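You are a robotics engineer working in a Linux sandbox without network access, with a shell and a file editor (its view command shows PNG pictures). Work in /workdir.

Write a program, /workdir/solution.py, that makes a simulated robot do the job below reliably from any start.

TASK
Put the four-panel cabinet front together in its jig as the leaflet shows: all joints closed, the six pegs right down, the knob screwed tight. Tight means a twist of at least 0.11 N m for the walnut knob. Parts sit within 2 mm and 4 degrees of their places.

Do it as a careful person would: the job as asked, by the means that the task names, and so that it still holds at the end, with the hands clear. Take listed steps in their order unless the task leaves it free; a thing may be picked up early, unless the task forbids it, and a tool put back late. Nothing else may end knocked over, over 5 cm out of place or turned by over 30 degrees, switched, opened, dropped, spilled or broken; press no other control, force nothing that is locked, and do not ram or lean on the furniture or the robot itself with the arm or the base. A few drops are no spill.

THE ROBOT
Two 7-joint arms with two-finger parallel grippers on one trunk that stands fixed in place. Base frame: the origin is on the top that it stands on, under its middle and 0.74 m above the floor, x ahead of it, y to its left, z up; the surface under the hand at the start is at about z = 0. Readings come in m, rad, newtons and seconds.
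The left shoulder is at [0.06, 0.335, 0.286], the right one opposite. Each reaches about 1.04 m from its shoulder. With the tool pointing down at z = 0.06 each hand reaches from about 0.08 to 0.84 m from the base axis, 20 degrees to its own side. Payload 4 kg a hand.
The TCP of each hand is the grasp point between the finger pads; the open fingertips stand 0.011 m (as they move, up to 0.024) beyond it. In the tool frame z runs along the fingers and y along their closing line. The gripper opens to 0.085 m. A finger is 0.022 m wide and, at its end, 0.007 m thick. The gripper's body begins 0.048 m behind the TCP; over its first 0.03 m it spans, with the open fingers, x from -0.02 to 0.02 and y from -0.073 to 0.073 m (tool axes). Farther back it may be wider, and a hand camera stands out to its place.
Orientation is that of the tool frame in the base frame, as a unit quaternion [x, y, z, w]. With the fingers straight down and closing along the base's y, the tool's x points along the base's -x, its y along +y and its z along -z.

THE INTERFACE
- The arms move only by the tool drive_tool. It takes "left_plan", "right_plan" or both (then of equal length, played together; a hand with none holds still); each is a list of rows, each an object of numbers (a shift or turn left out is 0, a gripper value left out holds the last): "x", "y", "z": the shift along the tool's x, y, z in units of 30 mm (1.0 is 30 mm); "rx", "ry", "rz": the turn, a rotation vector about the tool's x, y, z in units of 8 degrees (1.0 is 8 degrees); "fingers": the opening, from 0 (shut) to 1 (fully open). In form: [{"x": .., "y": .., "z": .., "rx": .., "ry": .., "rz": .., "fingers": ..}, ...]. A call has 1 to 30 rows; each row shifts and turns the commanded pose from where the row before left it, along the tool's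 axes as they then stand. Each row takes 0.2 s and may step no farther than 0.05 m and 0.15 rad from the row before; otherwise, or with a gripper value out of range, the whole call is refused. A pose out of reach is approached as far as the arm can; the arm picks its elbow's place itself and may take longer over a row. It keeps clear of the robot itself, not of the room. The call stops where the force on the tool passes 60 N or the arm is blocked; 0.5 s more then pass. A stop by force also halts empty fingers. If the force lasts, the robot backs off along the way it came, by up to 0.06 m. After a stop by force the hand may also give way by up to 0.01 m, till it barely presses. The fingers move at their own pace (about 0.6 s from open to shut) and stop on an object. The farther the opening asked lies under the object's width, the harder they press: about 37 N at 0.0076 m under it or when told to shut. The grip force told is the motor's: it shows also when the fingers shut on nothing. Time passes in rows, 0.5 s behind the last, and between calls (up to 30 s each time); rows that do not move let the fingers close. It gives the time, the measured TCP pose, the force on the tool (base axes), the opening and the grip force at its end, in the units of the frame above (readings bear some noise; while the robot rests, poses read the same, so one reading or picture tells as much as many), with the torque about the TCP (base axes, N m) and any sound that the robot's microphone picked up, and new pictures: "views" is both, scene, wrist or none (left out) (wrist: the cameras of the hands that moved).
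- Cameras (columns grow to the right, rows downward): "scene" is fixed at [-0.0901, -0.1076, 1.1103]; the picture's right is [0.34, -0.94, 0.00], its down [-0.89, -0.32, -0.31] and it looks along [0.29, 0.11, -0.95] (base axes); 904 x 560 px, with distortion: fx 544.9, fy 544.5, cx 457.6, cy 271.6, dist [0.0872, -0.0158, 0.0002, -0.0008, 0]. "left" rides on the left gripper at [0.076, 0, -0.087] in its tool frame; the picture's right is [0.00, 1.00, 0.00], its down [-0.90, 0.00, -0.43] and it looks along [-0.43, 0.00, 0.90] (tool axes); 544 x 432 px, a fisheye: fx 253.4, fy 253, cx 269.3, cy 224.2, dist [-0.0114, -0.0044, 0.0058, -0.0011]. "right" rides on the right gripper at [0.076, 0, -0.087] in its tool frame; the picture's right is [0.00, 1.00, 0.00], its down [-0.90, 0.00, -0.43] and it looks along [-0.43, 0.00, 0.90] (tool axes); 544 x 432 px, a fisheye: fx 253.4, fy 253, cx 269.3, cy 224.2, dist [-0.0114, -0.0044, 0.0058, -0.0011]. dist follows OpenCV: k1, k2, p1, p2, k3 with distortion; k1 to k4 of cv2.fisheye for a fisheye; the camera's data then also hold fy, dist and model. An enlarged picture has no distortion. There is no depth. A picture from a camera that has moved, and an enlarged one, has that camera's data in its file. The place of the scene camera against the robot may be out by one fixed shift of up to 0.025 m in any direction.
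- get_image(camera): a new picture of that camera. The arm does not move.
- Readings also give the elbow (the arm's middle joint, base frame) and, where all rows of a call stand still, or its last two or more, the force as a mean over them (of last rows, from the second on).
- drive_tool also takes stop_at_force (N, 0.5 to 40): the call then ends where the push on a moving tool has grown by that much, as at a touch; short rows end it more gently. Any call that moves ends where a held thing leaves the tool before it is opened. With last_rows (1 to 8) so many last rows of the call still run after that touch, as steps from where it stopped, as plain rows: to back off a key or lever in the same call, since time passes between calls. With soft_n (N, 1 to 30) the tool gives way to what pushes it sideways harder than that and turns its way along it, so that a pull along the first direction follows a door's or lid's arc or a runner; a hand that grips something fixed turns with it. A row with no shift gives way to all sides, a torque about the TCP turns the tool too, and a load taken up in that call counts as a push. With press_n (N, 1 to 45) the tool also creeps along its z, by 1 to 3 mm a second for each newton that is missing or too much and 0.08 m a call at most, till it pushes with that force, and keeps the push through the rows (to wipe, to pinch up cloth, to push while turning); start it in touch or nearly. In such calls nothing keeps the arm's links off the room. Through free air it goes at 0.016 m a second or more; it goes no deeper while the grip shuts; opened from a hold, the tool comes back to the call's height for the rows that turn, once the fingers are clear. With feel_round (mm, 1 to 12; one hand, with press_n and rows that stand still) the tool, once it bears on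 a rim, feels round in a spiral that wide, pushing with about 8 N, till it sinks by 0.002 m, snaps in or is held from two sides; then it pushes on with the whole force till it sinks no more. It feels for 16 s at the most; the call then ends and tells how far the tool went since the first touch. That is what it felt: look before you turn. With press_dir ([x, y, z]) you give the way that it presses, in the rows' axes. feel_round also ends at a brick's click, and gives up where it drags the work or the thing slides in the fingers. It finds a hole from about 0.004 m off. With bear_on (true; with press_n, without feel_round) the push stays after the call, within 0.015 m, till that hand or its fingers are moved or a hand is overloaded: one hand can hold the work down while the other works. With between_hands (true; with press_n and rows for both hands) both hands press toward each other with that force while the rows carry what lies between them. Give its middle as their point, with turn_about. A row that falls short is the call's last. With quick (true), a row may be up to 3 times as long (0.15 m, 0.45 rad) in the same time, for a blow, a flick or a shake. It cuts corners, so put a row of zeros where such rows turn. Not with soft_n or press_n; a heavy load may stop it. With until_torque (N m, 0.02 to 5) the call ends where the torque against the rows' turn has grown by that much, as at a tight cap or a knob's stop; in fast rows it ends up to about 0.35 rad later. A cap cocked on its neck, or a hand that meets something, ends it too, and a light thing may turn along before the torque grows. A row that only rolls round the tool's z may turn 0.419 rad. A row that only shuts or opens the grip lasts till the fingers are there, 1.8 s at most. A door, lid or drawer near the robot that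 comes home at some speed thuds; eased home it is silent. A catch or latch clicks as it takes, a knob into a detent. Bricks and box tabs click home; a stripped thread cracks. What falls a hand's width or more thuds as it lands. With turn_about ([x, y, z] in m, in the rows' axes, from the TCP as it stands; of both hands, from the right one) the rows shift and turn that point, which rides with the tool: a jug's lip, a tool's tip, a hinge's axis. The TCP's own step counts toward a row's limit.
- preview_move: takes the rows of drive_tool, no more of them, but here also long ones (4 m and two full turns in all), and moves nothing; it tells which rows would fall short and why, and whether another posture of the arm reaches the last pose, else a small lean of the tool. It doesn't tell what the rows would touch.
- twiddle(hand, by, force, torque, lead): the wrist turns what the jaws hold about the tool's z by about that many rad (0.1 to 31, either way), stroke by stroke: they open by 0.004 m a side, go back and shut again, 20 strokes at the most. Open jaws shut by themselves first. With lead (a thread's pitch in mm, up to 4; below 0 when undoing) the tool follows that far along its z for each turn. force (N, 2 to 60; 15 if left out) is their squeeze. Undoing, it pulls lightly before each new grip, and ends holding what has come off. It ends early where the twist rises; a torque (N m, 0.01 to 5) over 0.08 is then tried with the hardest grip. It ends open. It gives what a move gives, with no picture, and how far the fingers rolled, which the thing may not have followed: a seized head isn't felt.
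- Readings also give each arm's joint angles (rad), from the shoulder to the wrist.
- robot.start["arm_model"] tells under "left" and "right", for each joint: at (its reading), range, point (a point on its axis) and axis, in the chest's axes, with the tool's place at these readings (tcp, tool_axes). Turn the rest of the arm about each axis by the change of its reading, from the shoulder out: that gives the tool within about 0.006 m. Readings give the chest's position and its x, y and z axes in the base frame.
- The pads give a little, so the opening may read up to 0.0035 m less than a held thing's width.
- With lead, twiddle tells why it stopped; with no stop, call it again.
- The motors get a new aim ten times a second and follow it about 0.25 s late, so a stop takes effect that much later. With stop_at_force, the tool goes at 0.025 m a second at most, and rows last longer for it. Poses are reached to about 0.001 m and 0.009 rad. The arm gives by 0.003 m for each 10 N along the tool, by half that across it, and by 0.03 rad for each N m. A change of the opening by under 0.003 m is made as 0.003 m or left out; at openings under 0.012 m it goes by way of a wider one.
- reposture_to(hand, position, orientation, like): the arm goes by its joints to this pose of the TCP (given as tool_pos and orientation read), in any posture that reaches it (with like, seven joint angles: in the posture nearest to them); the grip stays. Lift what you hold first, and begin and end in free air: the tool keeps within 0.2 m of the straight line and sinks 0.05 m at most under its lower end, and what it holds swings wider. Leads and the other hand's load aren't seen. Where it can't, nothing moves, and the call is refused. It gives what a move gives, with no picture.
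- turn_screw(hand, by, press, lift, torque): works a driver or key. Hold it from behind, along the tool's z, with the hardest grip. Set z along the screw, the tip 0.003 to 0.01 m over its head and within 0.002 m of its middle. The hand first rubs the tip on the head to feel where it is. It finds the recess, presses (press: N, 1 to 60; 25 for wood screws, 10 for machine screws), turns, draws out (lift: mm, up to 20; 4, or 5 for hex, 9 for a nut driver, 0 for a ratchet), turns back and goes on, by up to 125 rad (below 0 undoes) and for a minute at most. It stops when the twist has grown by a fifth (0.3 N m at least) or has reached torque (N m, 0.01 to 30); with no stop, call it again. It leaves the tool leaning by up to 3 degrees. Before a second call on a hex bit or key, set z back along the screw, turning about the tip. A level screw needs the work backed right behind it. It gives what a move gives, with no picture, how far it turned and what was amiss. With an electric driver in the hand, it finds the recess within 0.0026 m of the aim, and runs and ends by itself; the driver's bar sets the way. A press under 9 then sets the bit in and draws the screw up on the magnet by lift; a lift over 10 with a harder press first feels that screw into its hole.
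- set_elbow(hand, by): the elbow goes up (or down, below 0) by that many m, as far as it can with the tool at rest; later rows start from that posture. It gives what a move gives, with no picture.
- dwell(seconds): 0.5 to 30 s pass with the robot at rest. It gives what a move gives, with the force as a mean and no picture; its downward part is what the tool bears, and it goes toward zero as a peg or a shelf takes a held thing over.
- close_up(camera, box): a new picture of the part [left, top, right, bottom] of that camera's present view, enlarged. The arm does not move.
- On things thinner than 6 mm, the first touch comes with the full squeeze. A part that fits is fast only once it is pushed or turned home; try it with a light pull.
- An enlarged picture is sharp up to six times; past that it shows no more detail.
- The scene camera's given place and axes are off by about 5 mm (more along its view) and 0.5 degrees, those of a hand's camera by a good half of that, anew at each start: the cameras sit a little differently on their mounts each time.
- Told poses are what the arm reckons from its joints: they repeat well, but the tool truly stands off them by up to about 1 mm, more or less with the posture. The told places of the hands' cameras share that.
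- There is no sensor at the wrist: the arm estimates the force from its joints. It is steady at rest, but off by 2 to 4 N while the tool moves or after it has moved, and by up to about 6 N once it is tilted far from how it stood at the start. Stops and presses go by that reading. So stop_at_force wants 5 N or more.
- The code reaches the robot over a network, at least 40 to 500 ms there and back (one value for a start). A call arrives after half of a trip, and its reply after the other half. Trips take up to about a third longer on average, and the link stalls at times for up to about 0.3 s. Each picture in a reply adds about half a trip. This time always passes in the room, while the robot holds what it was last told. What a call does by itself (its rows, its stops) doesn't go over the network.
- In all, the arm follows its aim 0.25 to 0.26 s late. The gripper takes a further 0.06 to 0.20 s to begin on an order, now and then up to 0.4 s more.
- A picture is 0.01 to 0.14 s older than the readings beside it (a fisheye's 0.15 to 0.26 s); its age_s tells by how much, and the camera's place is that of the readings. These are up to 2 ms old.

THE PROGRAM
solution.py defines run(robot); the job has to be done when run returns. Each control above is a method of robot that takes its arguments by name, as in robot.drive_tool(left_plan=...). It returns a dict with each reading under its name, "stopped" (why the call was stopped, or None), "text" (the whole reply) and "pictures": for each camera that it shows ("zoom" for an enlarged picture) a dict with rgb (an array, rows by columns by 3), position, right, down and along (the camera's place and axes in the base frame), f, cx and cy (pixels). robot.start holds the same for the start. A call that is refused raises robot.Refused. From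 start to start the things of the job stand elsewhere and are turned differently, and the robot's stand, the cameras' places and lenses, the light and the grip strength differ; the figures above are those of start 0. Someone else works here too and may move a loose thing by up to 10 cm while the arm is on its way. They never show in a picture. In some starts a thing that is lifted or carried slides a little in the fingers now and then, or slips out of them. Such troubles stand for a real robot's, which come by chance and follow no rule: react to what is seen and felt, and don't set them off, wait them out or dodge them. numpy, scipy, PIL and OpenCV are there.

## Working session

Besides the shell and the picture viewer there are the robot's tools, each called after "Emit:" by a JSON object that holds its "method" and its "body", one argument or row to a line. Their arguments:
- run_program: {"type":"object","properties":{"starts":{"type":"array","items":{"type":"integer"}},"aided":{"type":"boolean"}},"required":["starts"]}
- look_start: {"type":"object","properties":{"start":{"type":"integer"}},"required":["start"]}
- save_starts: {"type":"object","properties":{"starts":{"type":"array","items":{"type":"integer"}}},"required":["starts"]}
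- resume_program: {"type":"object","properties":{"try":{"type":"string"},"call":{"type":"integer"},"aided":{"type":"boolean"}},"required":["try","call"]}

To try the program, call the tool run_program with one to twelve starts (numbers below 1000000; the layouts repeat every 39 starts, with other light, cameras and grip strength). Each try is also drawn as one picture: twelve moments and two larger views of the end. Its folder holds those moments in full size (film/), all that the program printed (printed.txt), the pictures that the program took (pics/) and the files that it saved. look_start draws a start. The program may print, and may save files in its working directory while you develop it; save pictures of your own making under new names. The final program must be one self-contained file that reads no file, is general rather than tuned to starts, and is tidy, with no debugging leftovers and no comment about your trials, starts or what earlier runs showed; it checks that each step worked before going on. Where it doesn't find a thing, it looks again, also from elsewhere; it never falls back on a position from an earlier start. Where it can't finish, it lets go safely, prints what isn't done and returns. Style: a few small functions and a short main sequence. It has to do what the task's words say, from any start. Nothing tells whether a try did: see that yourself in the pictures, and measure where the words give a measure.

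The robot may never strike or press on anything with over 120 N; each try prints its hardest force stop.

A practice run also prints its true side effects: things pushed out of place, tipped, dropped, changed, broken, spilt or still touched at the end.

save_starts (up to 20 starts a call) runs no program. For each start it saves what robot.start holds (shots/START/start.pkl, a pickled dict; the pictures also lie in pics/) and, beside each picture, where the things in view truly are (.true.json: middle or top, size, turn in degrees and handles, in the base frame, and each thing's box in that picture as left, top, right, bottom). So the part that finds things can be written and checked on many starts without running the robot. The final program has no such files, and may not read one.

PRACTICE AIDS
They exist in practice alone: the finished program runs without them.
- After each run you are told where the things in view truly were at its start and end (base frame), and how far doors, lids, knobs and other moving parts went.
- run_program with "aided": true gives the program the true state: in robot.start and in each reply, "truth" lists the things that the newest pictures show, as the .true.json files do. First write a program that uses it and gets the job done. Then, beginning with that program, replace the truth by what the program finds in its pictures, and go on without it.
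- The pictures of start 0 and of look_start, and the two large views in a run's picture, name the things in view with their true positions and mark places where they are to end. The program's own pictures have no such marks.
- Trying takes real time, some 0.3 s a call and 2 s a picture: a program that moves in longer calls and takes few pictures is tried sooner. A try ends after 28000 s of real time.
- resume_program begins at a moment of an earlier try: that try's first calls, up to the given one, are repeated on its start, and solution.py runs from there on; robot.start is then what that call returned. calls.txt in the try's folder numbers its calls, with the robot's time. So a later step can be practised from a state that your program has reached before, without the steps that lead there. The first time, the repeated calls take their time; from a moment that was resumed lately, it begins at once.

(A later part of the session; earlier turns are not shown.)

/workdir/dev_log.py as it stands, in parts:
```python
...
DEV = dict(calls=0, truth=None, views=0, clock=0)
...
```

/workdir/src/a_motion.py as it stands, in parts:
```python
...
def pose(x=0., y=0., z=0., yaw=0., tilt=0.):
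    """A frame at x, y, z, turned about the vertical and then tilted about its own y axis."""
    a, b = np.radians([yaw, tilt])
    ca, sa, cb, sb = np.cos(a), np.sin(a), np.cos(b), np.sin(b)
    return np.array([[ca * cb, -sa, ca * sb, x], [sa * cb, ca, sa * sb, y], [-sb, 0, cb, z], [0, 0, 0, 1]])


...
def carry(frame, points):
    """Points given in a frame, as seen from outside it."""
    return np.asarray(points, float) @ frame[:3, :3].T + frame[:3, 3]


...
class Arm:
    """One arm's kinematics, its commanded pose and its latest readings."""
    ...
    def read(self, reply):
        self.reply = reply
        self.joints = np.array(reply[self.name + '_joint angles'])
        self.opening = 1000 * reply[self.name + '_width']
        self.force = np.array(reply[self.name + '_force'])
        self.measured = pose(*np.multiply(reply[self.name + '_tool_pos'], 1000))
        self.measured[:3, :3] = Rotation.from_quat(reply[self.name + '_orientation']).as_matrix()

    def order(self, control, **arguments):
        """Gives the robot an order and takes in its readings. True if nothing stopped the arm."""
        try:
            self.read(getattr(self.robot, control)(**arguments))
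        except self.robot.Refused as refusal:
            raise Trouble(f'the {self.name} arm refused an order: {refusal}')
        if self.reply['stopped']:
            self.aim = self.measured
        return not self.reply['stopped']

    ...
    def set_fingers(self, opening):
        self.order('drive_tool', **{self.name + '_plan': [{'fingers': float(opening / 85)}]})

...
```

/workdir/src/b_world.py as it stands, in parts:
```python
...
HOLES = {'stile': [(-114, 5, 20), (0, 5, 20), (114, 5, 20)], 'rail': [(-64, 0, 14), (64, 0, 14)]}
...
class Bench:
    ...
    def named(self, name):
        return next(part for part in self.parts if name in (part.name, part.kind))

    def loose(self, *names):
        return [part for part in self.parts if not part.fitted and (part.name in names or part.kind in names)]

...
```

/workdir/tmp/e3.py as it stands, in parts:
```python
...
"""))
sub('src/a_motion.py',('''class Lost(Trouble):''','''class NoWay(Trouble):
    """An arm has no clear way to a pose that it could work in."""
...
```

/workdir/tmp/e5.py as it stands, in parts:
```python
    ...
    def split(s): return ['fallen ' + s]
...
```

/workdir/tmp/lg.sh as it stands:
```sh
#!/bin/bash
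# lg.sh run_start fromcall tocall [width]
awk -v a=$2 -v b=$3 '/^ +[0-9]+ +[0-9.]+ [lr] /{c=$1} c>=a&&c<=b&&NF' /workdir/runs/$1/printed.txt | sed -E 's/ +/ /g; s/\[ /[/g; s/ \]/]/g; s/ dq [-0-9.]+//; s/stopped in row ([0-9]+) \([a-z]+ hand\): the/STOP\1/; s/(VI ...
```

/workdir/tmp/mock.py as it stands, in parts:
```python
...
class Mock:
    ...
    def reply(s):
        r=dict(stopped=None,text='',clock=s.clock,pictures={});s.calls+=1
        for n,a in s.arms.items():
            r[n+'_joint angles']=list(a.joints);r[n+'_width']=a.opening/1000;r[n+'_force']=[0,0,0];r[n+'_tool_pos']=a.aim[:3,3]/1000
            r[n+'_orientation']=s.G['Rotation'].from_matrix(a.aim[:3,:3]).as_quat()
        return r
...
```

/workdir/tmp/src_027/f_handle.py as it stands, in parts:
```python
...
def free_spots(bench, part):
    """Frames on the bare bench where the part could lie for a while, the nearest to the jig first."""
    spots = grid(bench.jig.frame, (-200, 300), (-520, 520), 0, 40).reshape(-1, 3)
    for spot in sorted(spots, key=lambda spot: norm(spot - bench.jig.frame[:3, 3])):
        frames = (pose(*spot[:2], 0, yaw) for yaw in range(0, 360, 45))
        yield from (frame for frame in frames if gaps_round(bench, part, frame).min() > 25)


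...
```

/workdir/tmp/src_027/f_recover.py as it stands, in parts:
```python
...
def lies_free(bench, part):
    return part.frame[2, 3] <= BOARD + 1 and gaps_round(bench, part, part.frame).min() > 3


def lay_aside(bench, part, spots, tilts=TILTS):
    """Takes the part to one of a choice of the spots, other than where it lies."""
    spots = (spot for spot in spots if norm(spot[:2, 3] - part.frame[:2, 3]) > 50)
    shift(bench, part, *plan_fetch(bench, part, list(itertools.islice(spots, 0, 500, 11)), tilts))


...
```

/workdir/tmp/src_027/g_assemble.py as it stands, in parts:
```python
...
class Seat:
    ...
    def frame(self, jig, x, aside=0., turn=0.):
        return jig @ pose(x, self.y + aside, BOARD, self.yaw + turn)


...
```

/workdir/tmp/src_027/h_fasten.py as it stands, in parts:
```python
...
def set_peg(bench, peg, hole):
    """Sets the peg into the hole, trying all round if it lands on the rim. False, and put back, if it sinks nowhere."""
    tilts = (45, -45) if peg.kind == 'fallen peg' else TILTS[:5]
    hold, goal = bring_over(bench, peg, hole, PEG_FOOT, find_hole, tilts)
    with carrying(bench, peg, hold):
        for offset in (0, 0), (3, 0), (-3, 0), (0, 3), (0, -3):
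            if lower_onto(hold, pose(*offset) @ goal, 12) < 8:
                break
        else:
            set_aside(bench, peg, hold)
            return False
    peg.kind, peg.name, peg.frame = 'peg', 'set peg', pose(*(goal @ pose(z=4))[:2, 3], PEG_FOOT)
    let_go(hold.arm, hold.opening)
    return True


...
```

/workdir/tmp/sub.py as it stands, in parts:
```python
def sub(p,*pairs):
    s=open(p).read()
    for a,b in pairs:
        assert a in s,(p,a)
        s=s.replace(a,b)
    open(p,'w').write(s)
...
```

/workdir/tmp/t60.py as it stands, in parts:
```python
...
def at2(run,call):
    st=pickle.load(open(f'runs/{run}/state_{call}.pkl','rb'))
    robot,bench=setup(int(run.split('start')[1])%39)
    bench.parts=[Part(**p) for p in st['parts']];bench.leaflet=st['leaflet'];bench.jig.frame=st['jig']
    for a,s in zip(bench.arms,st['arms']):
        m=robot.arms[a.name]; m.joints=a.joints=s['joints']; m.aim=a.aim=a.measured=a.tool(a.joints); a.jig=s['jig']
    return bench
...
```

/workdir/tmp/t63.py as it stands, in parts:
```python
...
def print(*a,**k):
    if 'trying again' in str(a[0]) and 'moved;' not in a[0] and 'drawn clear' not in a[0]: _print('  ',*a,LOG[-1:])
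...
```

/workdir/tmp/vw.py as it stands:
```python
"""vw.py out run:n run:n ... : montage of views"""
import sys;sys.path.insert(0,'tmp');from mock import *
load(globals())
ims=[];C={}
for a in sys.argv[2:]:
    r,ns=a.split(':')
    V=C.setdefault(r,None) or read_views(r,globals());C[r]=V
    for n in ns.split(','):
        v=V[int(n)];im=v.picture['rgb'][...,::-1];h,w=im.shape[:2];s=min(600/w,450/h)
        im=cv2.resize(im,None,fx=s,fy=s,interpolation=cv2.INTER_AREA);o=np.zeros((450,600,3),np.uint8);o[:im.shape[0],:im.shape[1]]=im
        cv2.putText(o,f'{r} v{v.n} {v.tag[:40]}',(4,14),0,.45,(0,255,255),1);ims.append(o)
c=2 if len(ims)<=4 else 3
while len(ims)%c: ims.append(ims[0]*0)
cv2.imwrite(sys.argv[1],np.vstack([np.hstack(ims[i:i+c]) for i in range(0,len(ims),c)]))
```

```bash
cd /workdir; tmp/lg.sh 028_start584 395 490 | cut -c1-190; grep -n "VIEW" runs/028_start584/printed.txt | sed -n 88,125p
```

```text
 395 742.9 r let_go press_dow n 4 to [290.2 115.9 179.6] err [-1.13 0.07 0.] [-2. -1. 2.] w 85.3 F [-2.1 0.9 1.3] 
STEP drive_peg call 395 clock 742.9
 396 746.2 r move travel n13 to [408.9 -337. 158.9] err [-0.06 0.27 -1.75] [2. -2. 4.] w 85.3 F [-0.3 1.6 0.2] 
 VIEW 76 check_place
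 MEASURE v76 peg True moved [0.7 -0.05] 0.0 jig [99.82 -339.19] 86.2 | draw peg off [-0.44 0.98] -180.0 z [0.008, 0.05] tilt 0
 398 747.4 r come_down take n 2 to [409.6 -337. 84.9] err [-0.36 -0.28 -0.15] [-2. 4. -2.] w 18.0 F [-2. 1.4 0.8] 
 399 749.2 r feel come_down n 6 to [409.6 -337. 58.9] err [-0.06 -0.18 0.25] [-2. 2. -2.] w 18.0 F [-0.8 -0.2 -0.3] 
 400 750.1 r fingers 0.0 err [-0.16 -0.18 0.15] w 8.2 F [-0.9 -0.2 -0.1] 
 401 751.7 r go bring n 5 to [409.6 -337. 158.9] err [-0.06 -0.48 1.55] [-2. 2. -2.] w 8.2 F [-1.5 0. -0.9] 
 SOUND None clock: 754.2 | left_tool_pos: [0.3805, 0.5599, 0.4007] | left_orientation: [0.93, 0.298, 0.204, -0.068] | left_force: [1.2, 1.5, -2.2] | left_ft_torque: [-0.0
 402 754.2 r move travel n12 to [290. 2.6 164.9] err [41.35 -43.97 -0.95] [-2. -4. -172.] w 0.0 F [0.4 -0.5 1.1] STOP10 held thing left the tool
 403 756.5 r let_go clear_han n 4 to [331.1 -41.2 264.] err [-0.84 -0.21 0.4] [-1. -3. 3.] w 84.7 F [-1.1 1.2 0.1] 
the peg slipped out of the fingers; trying again
 404 758.7 r move travel n 7 to [337.8 -285. 173.] err [-0.4 0.1 -0.8] [4. -0. -4.] w 84.7 F [-0.3 0.3 -0.1] 
 VIEW 77 look_at
 VIEW 78 find_pegs
 MEASURE v78 peg True moved [-1.5 0.1] 0.0 jig [96.77 -374.36] 86.2 | draw peg off [-9.6 -261.18] 176.0 z [0.014, 0.056] tilt 0
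 MEASURE v78 peg False moved [0. 0.] 0.0 jig [100.59 -339.54] 86.2 | draw peg off [-5.66 -226.37] 176.0 z [0.014, 0.056] tilt 0
 MEASURE v78 peg False moved [0. 0.] 0.0 jig [102.92 -304.62] 86.2 | draw peg off [-3.22 -191.46] 176.0 z [0.014, 0.056] tilt 0
 MEASURE v78 peg False moved [0. 0.] 0.0 jig [105.25 -269.7] 86.2 | draw peg off [-0.78 -156.54] 176.0 z [0.014, 0.056] tilt 0
 MEASURE v78 peg False moved [0. 0.] 0.0 jig [107.58 -234.77] 86.2 | draw peg off [1.66 -121.63] 176.0 z [0.014, 0.056] tilt 0
 MEASURE v78 peg False moved [0. 0.] 0.0 jig [109.91 -199.85] 86.2 | draw peg off [4.1 -86.71] 176.0 z [0.014, 0.056] tilt 0
 407 763.5 r move travel n14 to [293.3 -107.4 204.] err [0. 0.49 -0.21] [-2. 3. 3.] w 84.7 F [-2. -1. 1.1] 
 VIEW 79 look_at
PATCH 150 375
 409 765.6 r move travel n 5 to [311.4 -124.8 204.] err [0.75 -0.11 -0.21] [0. -0. 0.] w 84.7 F [-2.4 -0.6 -0.1] 
 VIEW 80 look_at
PATCH 45 325
RECT (377.45135498046875, -89.58208465576172) 8.7357177734375 40.624637603759766 83.8844985961914
 411 768.5 r move park n10 to [380. -417.5 400.] err [-0.4 -0.49 0.9] [6. -2. 5.] w 84.7 F [0. -0.1 1.3] 
 412 773.1 l move travel n19 to [300.6 -81.4 134.5] err [-1.93 0.25 -1.44] [-1. -0. -2.] w 85.3 F [0.6 3.2 -0.1] 
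 VIEW 81 check_place
 MEASURE v81 fallen peg False moved [0. 0.] 0.0 jig [66.9 -91.86] 174.1 | draw peg off [-0.55 -0.58] -96.1 z [0.024, 0.043] tilt 79
 414 774.7 l come_down take n 2 to [352.7 -86.9 82.2] err [0.34 1.23 -0.32] [7. 2. 1.] w 30.3 F [0.1 2.3 -1.] 
 415 776.5 l feel come_down n 6 to [352.7 -86.9 56.2] err [0.04 0.63 0.38] [2. 0. 2.] w 30.3 F [0.2 2.3 0.5] 
 416 777.7 l fingers 0.0 err [-0.06 0.33 0.68] w 8.2 F [0.1 1.5 1.7] 
 417 779.3 l go bring n 5 to [300.6 -81.4 134.5] err [-0.33 0.55 0.26] [1. 2. -1.] w 8.2 F [1.3 3.1 -0.7] 
 418 788.6 l REPOSTURE [1.18 0.67 -0.47 2.03 1.4 1.09 -2.54] -> [1.21 1.09 0. 0.89 0.26 1.91 0.35] got [1.21 1.09 -0.01 0.89 0.27 1.9 0.34] 
 419 789.4 l move travel n 1 to [290. -71. 138.3] err [0.15 0.37 -0.36] [1. 5. -4.] w 8.2 F [1. 1.2 -1.7] 
 VIEW 82 bring_over
FOUND [-0.1 -1.45 0.] 0.8495588
 421 791.0 l go lower_ont n 3 to [289.9 -20.1 85.9] err [-0.35 0.89 0.17] [1. 5. -4.] w 8.2 F [1.7 0.9 -1.7] 
 422 793.9 l feel lower_ont n19 to [289.9 -20.1 58.9] err [0.35 -0.91 18.77] [6. 0. -4.] w 8.2 F [2.1 0.2 -1.] STOP12 force on the tool changed
LOWERED 17.768222732250862
 423 794.7 l go lower_ont n 1 to [292.9 -20.1 85.9] err [-0.85 1.79 -0.03] [-3. -0. 4.] w 8.2 F [1.7 1.2 -2.1] 
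 424 797.6 l feel lower_ont n19 to [292.9 -20.1 58.9] err [-0.55 -1.01 18.57] [3. -3. 5.] w 8.2 F [2.6 1.2 -1.7] STOP12 force on the tool changed
LOWERED 17.56822273225086
 425 798.4 l go lower_ont n 1 to [286.9 -20.1 85.9] err [-0.15 1.79 -0.03] [-8. 2. -4.] w 8.2 F [2.5 0.1 -2.8] 
 426 801.2 l feel lower_ont n19 to [286.9 -20.1 58.9] err [-0.25 0.29 18.07] [1. 1. -3.] w 8.2 F [1. 1.5 -1.9] STOP11 force on the tool changed
LOWERED 17.06822273225086
 427 802.0 l go lower_ont n 1 to [289.9 -17.1 85.9] err [-0.15 0.19 0.27] [-3. -0. 4.] w 8.2 F [2. 1.8 -2.6] 
 428 805.0 l feel lower_ont n19 to [289.9 -17.1 58.9] err [-0.25 -0.71 17.77] [3. -3. 5.] w 8.2 F [1.9 0.4 -1.9] STOP12 force on the tool changed
LOWERED 16.768222732250862
 429 805.8 l go lower_ont n 1 to [289.9 -23.1 85.9] err [0.45 0.99 0.57] [-11. 2. -4.] w 8.2 F [1.1 1.6 -2.5] 
 430 809.0 l feel lower_ont n19 to [289.9 -23.1 58.9] err [0.05 -0.11 16.77] [-4. -0. -3.] w 8.2 F [2.2 0.9 -2.4] STOP13 force on the tool changed
LOWERED 15.768222732250862
 431 810.1 l go set_aside n 3 to [290. -23.2 150.] err [0.9 1.2 0.5] [-1. 1. 1.] w 8.2 F [1.2 0.7 -3.1] 
 432 819.5 l REPOSTURE [1.17 0.95 -0.03 1.15 0.29 1.78 0.33] -> [1.51 0.61 0. 2.04 1.25 0.82 -2.46] got [1.51 0.61 0.01 2.04 1.25 0.82 -2.44] 
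 433 820.2 l move travel n 1 to [300.6 -81.4 134.5] err [-0.03 0.25 0.06] [1. 2. -1.] w 8.2 F [1.5 2.5 -1.4] 
 434 821.8 l go set_down n 4 to [352.7 -86.9 78.2] err [0.84 0.23 -0.02] [-6. 1. 0.] w 8.2 F [1.7 2.3 -0.4] 
 435 823.4 l feel set_down n 5 to [352.7 -86.9 56.2] err [-0.36 -0.67 0.58] [-2. -6. 2.] w 7.5 F [1.3 3.5 2.3] 
 436 825.7 l let_go set_down n 4 to [300.6 -81.4 134.5] err [-0.03 0.05 -0.04] [-4. -5. 1.] w 85.3 F [0.8 2.1 -1.2] 
 437 829.3 l move travel n15 to [248.7 2.7 139.1] err [-0.55 -0.6 0.06] [-0. -6. 0.] w 85.3 F [-0.6 0.4 -0.8] 
 438 830.8 l come_down push_home n 2 to [248.7 2.7 65.1] err [-0.25 0.1 -0.54] [-0. 0. 3.] w 0.0 F [0.3 0.4 -1.8] 
 439 832.6 l feel come_down n 6 to [248.7 2.7 39.1] err [-0.45 0.2 -0.44] [0. 3. 3.] w 0.0 F [0. 2.4 0.1] 
 440 835.0 l feel feel n 8 to [270.5 2.6 39.1] err [-14.55 0.17 0.16] [0. 6. -2.] w 0.0 F [-0.8 0.4 -2.3] STOP8 force on the tool changed 
PUSH knob stile reached 1.3
 441 837.1 l push_home close_up_ n 5 to [286.8 2.7 139.1] err [0.05 0.01 0.36] [1. -4. 3.] w 85.3 F [-0.3 -0.2 -1.3] 
 VIEW 83 short_of_home
REAR knob stile 46.8 2.1 33
 TRUE knob stile [0.285, 0.002, 0.026] 90.0 x-home 1.3
a peg did not go right down; trying again
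 443 840.5 l move travel n13 to [300.6 -81.4 134.5] err [-0.23 -0.35 0.56] [-3. -2. -1.] w 85.3 F [0.2 3.8 -0.4] 
 VIEW 84 check_place
 MEASURE v84 fallen peg False moved [0. 0.] 0.0 jig [66.9 -91.86] 174.1 | draw peg off [0.45 0.42] -97.1 z [0.024, 0.043] tilt 79
the fallen peg is not where it was thought to be; trying again
 445 846.0 l move park n20 to [380. 560. 400.] err [0.1 -0.8 1.3] [-2. 1. 1.] w 85.3 F [2. 0.6 -1.4] 
 446 849.4 r move travel n10 to [337.8 -285. 173.] err [0.3 -0.6 0.5] [-4. -0. 2.] w 84.7 F [-2. 1.3 0.] 
 VIEW 85 look_at
 VIEW 86 find_pegs
 MEASURE v86 peg True moved [-1.21 -0.12] 0.0 jig [97.06 -374.58] 86.2 | draw peg off [-10.31 -260.4] 176.0 z [0.014, 0.056] tilt 0
 MEASURE v86 peg False moved [0. 0.] 0.0 jig [100.59 -339.54] 86.2 | draw peg off [-6.66 -225.37] 176.0 z [0.014, 0.056] tilt 0
 MEASURE v86 peg False moved [0. 0.] 0.0 jig [102.92 -304.62] 86.2 | draw peg off [-4.22 -190.46] 176.0 z [0.014, 0.056] tilt 0
 MEASURE v86 peg False moved [0. 0.] 0.0 jig [105.25 -269.7] 86.2 | draw peg off [-1.78 -155.54] 176.0 z [0.014, 0.056] tilt 0
 MEASURE v86 peg False moved [0. 0.] 0.0 jig [107.58 -234.77] 86.2 | draw peg off [0.66 -120.63] 176.0 z [0.014, 0.056] tilt 0
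 MEASURE v86 peg False moved [0. 0.] 0.0 jig [109.91 -199.85] 86.2 | draw peg off [3.1 -85.71] 176.0 z [0.014, 0.056] tilt 0
 449 852.5 r move travel n 4 to [311.5 -127.7 204.] err [-0.56 0.08 0.39] [-1. -2. 5.] w 84.7 F [-1.4 0.7 1.7] 
 VIEW 87 look_at
PATCH 150 349
 VIEW 88 look_at
PATCH 45 335
RECT (376.65142822265625, -89.63756561279297) 9.575718879699707 40.57829284667969 84.5596694946289
 452 856.8 r move park n11 to [380. -417.5 400.] err [0.3 -0.39 -0.5] [2. 5. 2.] w 84.7 F [-0.9 0.6 1.] 
 453 862.1 l move travel n20 to [299.7 -82.3 134.5] err [0.36 1.21 -2.54] [4. -2. -5.] w 85.3 F [1. 2.8 -0.8] 
 VIEW 89 check_place
 MEASURE v89 fallen peg False moved [0. 0.] 0.0 jig [66.1 -91.92] 174.7 | draw peg off [-0.35 0.36] -96.4 z [0.024, 0.043] tilt 79
 455 864.5 l come_down take n 2 to [351.8 -87.3 82.2] err [-0.93 0.37 0.58] [-1. -6. 4.] w 30.3 F [0.7 3.1 -0.7] 
 456 866.3 l feel come_down n 6 to [351.8 -87.3 56.2] err [-0.63 0.47 0.28] [-4. 3. 5.] w 30.3 F [1.2 3. 0.2] 
 457 867.5 l fingers 0.0 err [-0.53 0.77 0.78] w 8.2 F [1.7 3.9 1.7] 
 458 869.2 l go bring n 5 to [299.7 -82.3 134.5] err [-0.94 0.71 0.56] [-4. 3. 5.] w 8.2 F [2.3 3.2 -0.3] 
 459 878.5 l REPOSTURE [1.48 0.61 -0.05 2.03 1.25 0.86 -2.46] -> [1.21 1.09 0. 0.89 0.26 1.91 0.35] got [1.21 1.09 -0.01 0.89 0.27 1.91 0.34] 
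 460 879.3 l move travel n 1 to [290. -71. 138.3] err [-0.85 0.17 0.24] [4. 2. -5.] w 8.2 F [1.8 0.5 -2.] 
 VIEW 90 bring_over
FOUND [0.05 -1. 0.] 0.821069
 462 880.7 l go lower_ont n 3 to [290.1 -19.6 85.9] err [-0.2 0.14 0.17] [4. 2. -5.] w 8.2 F [2.2 0.7 -2.1] 
 463 883.2 l feel lower_ont n19 to [290.1 -19.6 58.9] err [-0.1 -0.96 20.57] [5. 1. -1.] w 8.2 F [0.7 0.4 -1.7] STOP10 force on the tool changed
LOWERED 19.56822273225086
 464 884.0 l go lower_ont n 1 to [293.1 -19.6 85.9] err [-0.2 1.14 -0.33] [-3. -3. -3.] w 8.2 F [2.1 0.4 -2.] 
 465 886.6 l feel lower_ont n18 to [293.1 -19.6 58.9] err [-0.2 -0.66 20.37] [1. -5. -2.] w 8.2 F [2.1 1.4 -1.7] STOP10 force on the tool changed
LOWERED 19.368222732250857
 466 887.5 l go lower_ont n 1 to [287.1 -19.6 85.9] err [0.2 1.74 0.07] [-2. 4. 6.] w 8.2 F [1.8 1.4 -2.5] 
 467 890.3 l feel lower_ont n19 to [287.1 -19.6 58.9] err [0.4 0.14 19.67] [-4. 4. 8.] w 8.2 F [2. 2. -2.9] STOP11 force on the tool changed
LOWERED 18.668222732250868
 468 891.1 l go lower_ont n 1 to [290.1 -16.6 85.9] err [-0.2 0.44 0.07] [1. -6. -8.] w 8.2 F [1.2 1.3 -3.1] 
 469 894.0 l feel lower_ont n19 to [290.1 -16.6 58.9] err [-0.7 -0.06 18.07] [6. -8. -8.] w 8.2 F [1.7 0.5 -2.7] STOP12 force on the tool changed
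LOWERED 17.06822273225086
 470 894.8 l go lower_ont n 1 to [290.1 -22.6 85.9] err [0. 1.04 1.27] [-6. 5. -1.] w 8.2 F [2.1 1.7 -2.] 
 471 897.9 l feel lower_ont n19 to [290.1 -22.6 58.9] err [-0.1 -1.16 17.27] [-2. 6. 1.] w 8.2 F [2. 2. -1.7] STOP12 force on the tool changed
LOWERED 16.268222732250862
 472 899.0 l go set_aside n 3 to [290. -23.8 150.] err [1. 1.4 -0.1] [0. 0. 0.] w 8.2 F [2.3 1.1 -2.4] 
 473 908.3 l REPOSTURE [1.17 0.96 -0.04 1.14 0.29 1.79 0.33] -> [1.51 0.61 0. 2.03 1.24 0.83 -2.45] got [1.51 0.61 -0. 2.03 1.24 0.83 -2.45] 
 474 909.1 l move travel n 1 to [299.7 -82.3 134.5] err [0.06 0.11 0.36] [-2. 1. 1.] w 8.2 F [1.5 2.1 -0.4] 
 475 910.5 l go set_down n 4 to [351.8 -87.3 78.2] err [0.57 0.87 -0.72] [-3. 3. 3.] w 8.2 F [0.1 2.6 0.3] 
 476 912.1 l feel set_down n 5 to [351.8 -87.3 56.2] err [-0.63 -0.13 0.48] [5. 0. -0.] w 8.2 F [0.4 2.8 3.] 
 477 914.2 l let_go set_down n 4 to [299.7 -82.3 134.5] err [-0.54 0.21 -0.14] [7. -4. -2.] w 85.3 F [1.6 2.8 -0.6] 
 478 918.0 l move travel n15 to [248.6 2.7 139.1] err [0.25 -0.1 0.86] [-6. 0. -2.] w 85.3 F [0.8 1.3 -2.4] 
 479 919.5 l come_down push_home n 2 to [248.6 2.7 65.1] err [-0.95 0.5 0.06] [4. 1. 0.] w 0.0 F [-0.2 0.9 -0.2] 
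 480 921.3 l feel come_down n 6 to [248.6 2.7 39.1] err [-0.55 0.6 0.16] [7. 1. 0.] w 0.0 F [1. 0.6 -0.8] 
 481 923.6 l feel feel n 8 to [270.5 2.6 39.1] err [-14.55 0.57 0.56] [4. 7. -5.] w 0.0 F [-0.4 -0.2 -1.1] STOP8 force on the tool changed 
PUSH knob stile reached 1.26
 482 925.4 l push_home close_up_ n 5 to [286.8 2.7 139.1] err [-0.61 0.71 0.56] [-0. -3. 2.] w 84.7 F [-0.3 0.9 -1.7] 
 VIEW 91 short_of_home
REAR knob stile 48.6 1.9 33
 TRUE knob stile [0.285, 0.002, 0.026] 90.0 x-home 1.3
a peg did not go right down; trying again
 484 928.8 l move travel n13 to [299.7 -82.3 134.5] err [-0.24 -0.49 0.36] [-6. -4. 4.] w 84.7 F [1. 2.4 -0.2] 
 VIEW 92 check_place
 MEASURE v92 fallen peg False moved [0. 0.] 0.0 jig [66.1 -91.92] 174.7 | draw peg off [-0.35 0.36] -97.4 z [0.024, 0.043] tilt 79
the fallen peg is not where it was thought to be; trying again
 486 933.6 l move park n20 to [380. 560. 400.] err [-4.3 0.6 0.6] [-2. -5. 1.] w 84.7 F [1.5 3.1 -0.3] 
 487 936.2 r move travel n10 to [337.8 -285. 173.] err [-2. -0.2 -0.5] [0. 4. 4.] w 84.7 F [-0.3 0.5 0.4] 
 VIEW 93 look_at
 VIEW 94 find_pegs
 MEASURE v94 peg True moved [-2.51 -0.12] 0.0 jig [95.75 -374.6] 86.2 | draw peg off [-11.62 -260.41] 176.0 z [0.014, 0.056] tilt 0
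 MEASURE v94 peg False moved [0. 0.] 0.0 jig [100.59 -339.54] 86.2 | draw peg off [-6.66 -225.37] 176.0 z [0.014, 0.056] tilt 0
 MEASURE v94 peg False moved [0. 0.] 0.0 jig [102.92 -304.62] 86.2 | draw peg off [-4.22 -190.46] 176.0 z [0.014, 0.056] tilt 0
 MEASURE v94 peg False moved [0. 0.] 0.0 jig [105.25 -269.7] 86.2 | draw peg off [-1.78 -155.54] 176.0 z [0.014, 0.056] tilt 0
 MEASURE v94 peg False moved [0. 0.] 0.0 jig [107.58 -234.77] 86.2 | draw peg off [0.66 -120.63] 176.0 z [0.014, 0.056] tilt 0
 MEASURE v94 peg False moved [0. 0.] 0.0 jig [109.91 -199.85] 86.2 | draw peg off [3.1 -85.71] 176.0 z [0.014, 0.056] tilt 0
 490 939.3 r move travel n 4 to [310.7 -127.7 204.] err [1.24 0.54 0.49] [1. -2. 0.] w 84.7 F [-0.9 -0.6 0.7] 
 VIEW 95 look_at
PATCH 150 355
 VIEW 96 look_at
PATCH 45 328
RECT (377.1069030761719, -89.64805603027344) 9.633275985717773 40.360103607177734 85.2363510131836
592:  VIEW 87 call 450 look/look_at/look_down_on/orange_patch/find_stray_peg/find_pegs/recover
594:  VIEW 88 call 451 look/look_at/look_down_on/orange_patch/find_stray_peg/find_pegs/recover
599:  VIEW 89 call 454 look/check_place/bring/bring_over/set_peg/drive_peg/persist
607:  VIEW 90 call 461 look/bring_over/set_peg/drive_peg/persist/persist/assemble
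636:  VIEW 91 call 483 look/short_of_home/short_of_home/close_up_joints/push_front/drive_peg/persist
641:  VIEW 92 call 485 look/check_place/bring/bring_over/set_peg/drive_peg/persist
646:  VIEW 93 call 488 look/look_at/look_down_on/find_pegs/recover/persist/persist
647:  VIEW 94 call 489 look/find_pegs/recover/persist/persist/assemble/run
655:  VIEW 95 call 491 look/look_at/look_down_on/orange_patch/find_stray_peg/find_pegs/recover
657:  VIEW 96 call 492 look/look_at/look_down_on/orange_patch/find_stray_peg/find_pegs/recover
662:  VIEW 97 call 495 look/check_place/bring/bring_over/set_peg/drive_peg/persist
670:  VIEW 98 call 502 look/bring_over/set_peg/drive_peg/persist/persist/assemble
699:  VIEW 99 call 524 look/short_of_home/short_of_home/close_up_joints/push_front/drive_peg/persist
704:  VIEW 100 call 526 look/check_place/bring/bring_over/set_peg/drive_peg/persist
709:  VIEW 101 call 529 look/look_at/look_down_on/find_pegs/recover/persist/persist
710:  VIEW 102 call 530 look/find_pegs/recover/persist/persist/assemble/run
718:  VIEW 103 call 532 look/look_at/look_down_on/orange_patch/find_stray_peg/find_pegs/recover
720:  VIEW 104 call 533 look/look_at/look_down_on/orange_patch/find_stray_peg/find_pegs/recover
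725:  VIEW 105 call 536 look/check_place/bring/bring_over/set_peg/drive_peg/persist
733:  VIEW 106 call 543 look/bring_over/set_peg/drive_peg/persist/persist/assemble
762:  VIEW 107 call 565 look/short_of_home/short_of_home/close_up_joints/push_front/drive_peg/persist
767:  VIEW 108 call 567 look/check_place/bring/bring_over/set_peg/drive_peg/persist
772:  VIEW 109 call 570 look/look_at/look_down_on/find_pegs/recover/persist/persist
773:  VIEW 110 call 571 look/find_pegs/recover/persist/persist/assemble/run
781:  VIEW 111 call 573 look/look_at/look_down_on/orange_patch/find_stray_peg/find_pegs/recover
783:  VIEW 112 call 574 look/look_at/look_down_on/orange_patch/find_stray_peg/find_pegs/recover
788:  VIEW 113 call 577 look/check_place/bring/bring_over/set_peg/drive_peg/persist
796:  VIEW 114 call 584 look/bring_over/set_peg/drive_peg/persist/persist/assemble
825:  VIEW 115 call 606 look/short_of_home/short_of_home/close_up_joints/push_front/drive_peg/persist
830:  VIEW 116 call 608 look/check_place/bring/bring_over/set_peg/drive_peg/persist
835:  VIEW 117 call 611 look/look_at/look_down_on/find_pegs/recover/persist/persist
836:  VIEW 118 call 612 look/find_pegs/recover/persist/persist/assemble/run
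844:  VIEW 119 call 614 look/look_at/look_down_on/orange_patch/find_stray_peg/find_pegs/recover
846:  VIEW 120 call 615 look/look_at/look_down_on/orange_patch/find_stray_peg/find_pegs/recover
851:  VIEW 121 call 618 look/check_place/bring/bring_over/set_peg/drive_peg/persist
859:  VIEW 122 call 625 look/bring_over/set_peg/drive_peg/persist/persist/assemble
888:  VIEW 123 call 647 look/short_of_home/short_of_home/close_up_joints/push_front/drive_peg/persist
```

```bash
cd /workdir; tmp/lg.sh 028_start614 423 470 | cut -c1-250; grep -n "twiddle" runs/028_start614/calls.txt | cut -c1-300
```

```text
 423 795.7 r let_go press_dow n 4 to [291. -9.1 180.2] err [-0.45 -0.8 0.2] [-2. -1. -3.] w 85.2 F [-1.3 -1.3 0.4] 
STEP screw_knob call 423 clock 795.7
 424 799.8 r move travel n10 to [332.3 -393. 134.7] err [-0.77 -0.1 0.74] [-4. 1. 2.] w 85.2 F [0.2 1.3 0.5] 
 VIEW 81 check_place
 MEASURE v81 knob True moved [-0.5 -1.1] 0.0 jig [0.95 -496.35] 0.1 
 426 801.0 r come_down take n 2 to [316.4 -394.1 62.3] err [-0.09 -0.6 -0.18] [-2. 5. -4.] w 37.6 F [-1.1 -0.6 0.7] 
 427 802.8 r feel come_down n 6 to [316.4 -394.1 36.3] err [-0.19 -0.7 0.72] [4. 1. -2.] w 37.6 F [-0.7 0.3 1.4] 
 428 804.8 r fingers 0.0 err [-0.19 -0.7 0.92] w 27.6 F [-0.5 0. 1.8] 
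 429 806.4 r go bring n 5 to [331.8 -394.1 134.7] err [-1.17 -0.2 1.24] [2. -1. -4.] w 27.6 F [-0.8 -0.3 -1.5] 
 430 810.2 r move travel n16 to [171.8 102.6 134.7] err [-2.13 -0.78 -1.26] [-1. -1. 8.] w 27.6 F [0.8 -0.6 -0.9] 
 431 811.7 r go set_down n 4 to [156.4 102.6 58.3] err [1.16 0.22 -0.58] [4. 5. -2.] w 27.6 F [-1.2 -0.7 1.6] 
 432 813.3 r feel set_down n 5 to [156.4 102.6 36.3] err [0.46 0.02 0.72] [-4. -1. -2.] w 27.6 F [-0.7 -1.4 4.9] 
 433 815.4 r let_go set_down n 4 to [171.8 102.6 134.7] err [0.47 0.62 -0.16] [-2. 3. -4.] w 84.8 F [-0.2 -1. 0.] 
 434 819.1 r move travel n15 to [151.6 102.6 134.5] err [-0.46 -0.38 0.6] [-1. 1. 0.] w 84.8 F [-0.4 -1.9 -1.1] 
 VIEW 82 check_place
 MEASURE v82 knob True moved [0.4 0.5] 0.0 jig [-159.6 0.5] 0.1 
 436 820.8 r come_down take n 2 to [152. 103.1 60.5] err [-0.16 0.22 -0.] [-0. -3. -3.] w 38.4 F [-2.6 0.6 -0.5] 
 437 822.6 r feel come_down n 6 to [152. 103.1 34.5] err [0.54 0.62 0.2] [0. -3. -3.] w 38.4 F [-1.2 -1.7 2.4] 
 438 823.6 r fingers 0.0 err [0.54 0.52 0.1] w 27.6 F [-1. -1.6 2.6] 
 439 825.4 r go bring n 5 to [152. 103.1 134.5] err [0.34 0.22 0.8] [0. -3. -3.] w 27.6 F [-1. -1. -0.8] 
 440 827.2 r move travel n 5 to [282.5 159.3 166.5] err [0.33 -0.22 -0.41] [0. -4. 0.] w 27.6 F [-2.1 -2.3 -0.3] 
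 VIEW 83 bring_over
FOUND [-0.3 1.35 -0.] 1.0520518
 442 829.3 r go lower_ont n 3 to [282.2 160.7 92.5] err [0.23 0.33 1.19] [1. 3. 0.] w 27.6 F [-2.5 -1.8 0.2] 
 443 833.5 r feel lower_ont n19 to [282.2 160.7 65.5] err [-0.27 0.53 7.39] [1. 3. 2.] w 27.6 F [-4.2 -0.9 1.4] STOP18 force on the tool change
LOWERED 6.394234789968422
 TEXT 896.8 fingers rolled: 15.882 | strokes: 6
KNOB height 2.9942347899684165 
 VIEW 84 screw_knob
 447 968.7 r let_go clear_han n 4 to [277.8 159.6 169.5] err [-0.33 -0.59 -1.4] [-10. -5. 672.] w 85.2 F [-0.7 -0.7 1.6] 
the right arm refused an order: the controller broke the call off; the robot may have moved; trying again
 448 976.6 r REPOSTURE [1.47 0.68 0.55 1.42 -0.36 1.13 -2.47] -> [0.03 -0.3 0. 1.9 -0. 1.11 0.] got [0.04 -0.3 0.01 1.9 -0. 1.11 0.] 
 449 977.4 r move park n 1 to [380. -320. 400.] err [0.3 -0.1 -0.2] [-2. 5. 5.] w 85.2 F [-1.5 -0.5 -2.] 
 450 982.0 l move travel n19 to [282.5 159.3 166.5] err [-0.57 1.18 -0.71] [-2. 1. -9.] w 85.2 F [-0.1 0.3 1.4] 
 451 983.6 l come_down take n 2 to [282.5 159.3 92.5] err [-0.47 0.38 -0.21] [-2. 1. 4.] w 37.6 F [-1.2 0. 2.2] 
 452 985.4 l feel come_down n 6 to [282.5 159.3 66.5] err [-0.87 0.78 -0.01] [-1. 2. 4.] w 37.6 F [0.3 -0.9 1.7] 
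 453 986.4 l fingers 0.0 err [-0.97 0.58 0.19] w 28.0 F [-0.1 -1.3 2.] 
 TEXT 1017.3 fingers rolled: 6.772 | strokes: 4 | stopped: the twist at the wrist rose to the torque asked for
KNOB height -1.2057652100315863 the twist at the wrist rose to the torque asked for
 VIEW 85 screw_knob
 456 1019.4 l let_go screw_kno n 4 to [280.1 159.8 165.3] err [0.3 0.59 0.3] [2. -0. 0.] w 85.2 F [-0.3 -0.9 0.] 
 457 1023.8 l move travel n19 to [282.5 159.3 203.1] err [-0.17 -0.22 -0.13] [-2. -1. -2.] w 85.2 F [-0.9 1.2 0.1] 
 VIEW 86 press_down
 459 1025.0 l come_down press_dow n 2 to [282.5 159.3 129.1] err [0.13 0.28 -0.43] [2. 1. -3.] w 0.0 F [-1.3 -0.7 1.2] 
 460 1026.8 l feel come_down n 6 to [282.5 159.3 103.1] err [-0.17 0.98 -0.13] [4. -1. -2.] w 0.0 F [-0.3 0. 2.3] 
 461 1030.3 l feel press_dow n17 to [282.5 159.3 71.1] err [0.13 0.18 12.97] [4. -1. -2.] w 0.0 F [-0.8 0. 2.9] STOP14 force on the tool changed
TOP knob -1.0295138047914634
 462 1032.2 l let_go press_dow n 4 to [282.5 159.2 184.1] err [-0.32 0.29 0.1] [-5. -3. 4.] w 85.2 F [-2. -0.1 0.9] 
STEP push_front call 462 clock 1032.2
 463 1034.7 l move travel n 8 to [249.1 102.4 139.1] err [0.04 -0.08 -0.33] [1. 1. 5.] w 85.2 F [-0.2 1.2 1.4] 
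 464 1036.2 l come_down push_home n 2 to [249.1 102.4 65.1] err [0.24 0.22 0.67] [-6. 0. -4.] w 0.0 F [0.1 -0.1 1.1] 
 465 1038.0 l feel come_down n 6 to [249.1 102.4 39.1] err [0.14 0.42 0.27] [-6. 0. -4.] w 0.0 F [-0.7 -0.6 2.] 
 466 1040.1 l feel feel n 8 to [271.3 102.3 39.1] err [-14.96 0.26 0.07] [0. 6. -4.] w 0.0 F [-1.5 -0.9 1.4] STOP7 force on the tool changed 
PUSH knob stile reached 0.89
 467 1041.7 l push_home close_up_ n 5 to [287.1 102.4 139.1] err [0.05 0.63 0.97] [-1. -4. 2.] w 84.4 F [-0.4 1.3 0.5] 
 VIEW 87 short_of_home
REAR knob stile 50.4 2.1 33
 TRUE knob stile [0.285, 0.103, 0.026] 90.0 x-home 1.3
STEP park call 468 clock 1041.7
 469 1047.0 l move park n22 to [380. 560. 400.] err [-3.8 0.7 0.1] [-1. -9. 4.] w 85.2 F [0.9 -1.3 1.] 
STEP park call 469 clock 1047.0
The cabinet front is together.
END clock 1047.0 calls 469 cpu 28.379703886
444:444 896.8 s twiddle
453:453 1017.3 s twiddle
```

```bash
cd /workdir; cat dev_x.py
```

```text
# ---- drops on purpose in the course of the job
RNG = np.random.default_rng(int(time.time() * 7) % 100000)
ODDS = {'peg': .08, 'knob': .4, 'stile': .12, 'rail': .13, 'muntin': .3, 'panel': .15}
_bring, _drive2 = bring, Arm.drive
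def bring(bench, part, hold, goal):
    DEV['drop'] = RNG.random() < ODDS.get(part.kind, 0) and not part.doubts
    if DEV['drop']: ODDS[part.kind] /= 4
    DEV['kind'] = part.kind
    try: _bring(bench, part, hold, goal)
    finally: DEV['drop'] = False
def _dr2(self, poses, *opening, **k):
    if DEV.get('drop') and self.load and inspect.stack()[1].function == 'move' and len(poses) > 2:
        DEV['drop'] = False
        n = RNG.integers(min(len(poses) - 1, 24))
        way = poses[:n + 1]
        if DEV['kind'] not in ROUND:
            rolled = straight(way[-1], pose(z=15) @ way[-1] @ rigid((0, 0, 0), (RNG.choice([-1, 1]) * RNG.uniform(.3, .75), 0, 0)))
            if self.follow(self.joints, way + rolled) and way[-1][0, 3] > 230: way = way + rolled
        _drive2(self, way)
        self.set_fingers(85)
        _drive2(self, straight(self.aim, pose(z=15) @ poses[n]))
        print('DROPPED ON PURPOSE', DEV['kind'], self.measured[:3, 3])
        self.reply['stopped'] = 'left the tool'
        return False
    return _drive2(self, poses, *opening, **k)
Arm.drive = _dr2
```

```bash
cd /workdir; python3 tmp/vw.py tmp/a.jpg 028_start584:79,80,81,82
```

```text
(no output)
```

View /workdir/tmp/a.jpg

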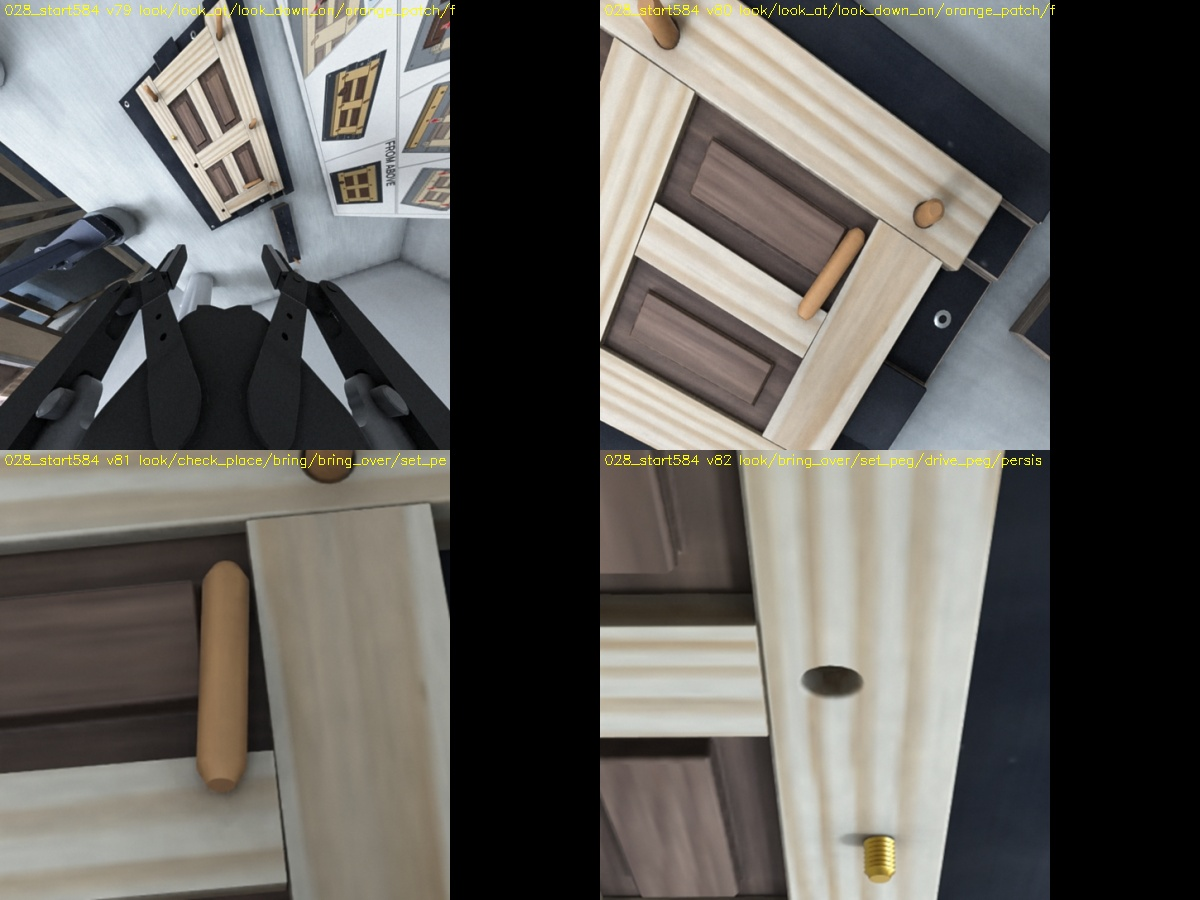

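```bash
cd /workdir; python3 - <<'EOF'
import sys;sys.path.insert(0,'tmp')
from sub import *
sub('src/h_fasten.py',
('''    tilts = (45, -45) if''','''    if peg.kind == 'fallen peg' and not lies_free(bench, peg):
        lay_aside(bench, peg, free_spots(bench, peg))  # a peg that lies aslant would stand aslant in the fingers
    tilts = (45, -45) if'''))
sub('src/a_motion.py',
('''        except self.robot.Refused as refusal:
''','''        except self.robot.Refused as refusal:
            self.read(self.robot.dwell(seconds=.5))
            self.aim = self.measured
'''))
EOF
cat > dev_p.py <<'EOF'

# ---- peg drops on purpose over the front
RNG = np.random.default_rng(int(time.time() * 7) % 100000)
LEFT = [2]
_bring, _drive2 = bring, Arm.drive
def bring(bench, part, hold, goal):
    DEV['drop'] = part.kind == 'peg' and LEFT[0] and RNG.random() < .4 and not part.doubts
    try: _bring(bench, part, hold, goal)
    finally: DEV['drop'] = False
def _dr2(self, poses, *opening, **k):
    if DEV.get('drop') and self.load and inspect.stack()[1].function == 'move' and len(poses) > 2:
        DEV['drop'] = False; LEFT[0] -= 1
        n = min(len(poses) - 1 - RNG.integers(0, len(poses) // 2 + 1), 28)
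        _drive2(self, poses[:n + 1])
        self.set_fingers(85)
        print('DROPPED ON PURPOSE peg', self.measured[:3, 3])
        self.reply['stopped'] = 'left the tool'
        return False
    return _drive2(self, poses, *opening, **k)
Arm.drive = _dr2
EOF
cat > tmp/t64.py <<'EOF'
exec(open('tmp/t60.py').read().split("if __name__=='__main__':\n    b=")[0])
b=at2('028_start584',395)
peg=b.loose('peg')[0];peg.kind='fallen peg';peg.frame=pose(377,-89,32,174);peg.doubts=2
hole=carry(b.named('knob stile').frame,HOLES['stile'][1])
t=time.time()
print(lies_free(b,peg));lay_aside(b,peg,free_spots(b,peg));print(peg.frame[:3,3],lies_free(b,peg),b.robot.clock)
print(set_peg(b,peg,hole),b.robot.clock,ND,time.time()-t)
EOF
python3 tmp/t64.py; awk 'length>120' src/*.py | grep -v '# dev'; ./mk.sh dev_log.py dev_p.py
```

```text
False
[150.59 -76.99   0.  ] True 18.19999999999998
True 46.6367665679298 [] 2.600869655609131
1898 solution.py
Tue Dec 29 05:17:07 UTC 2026
```

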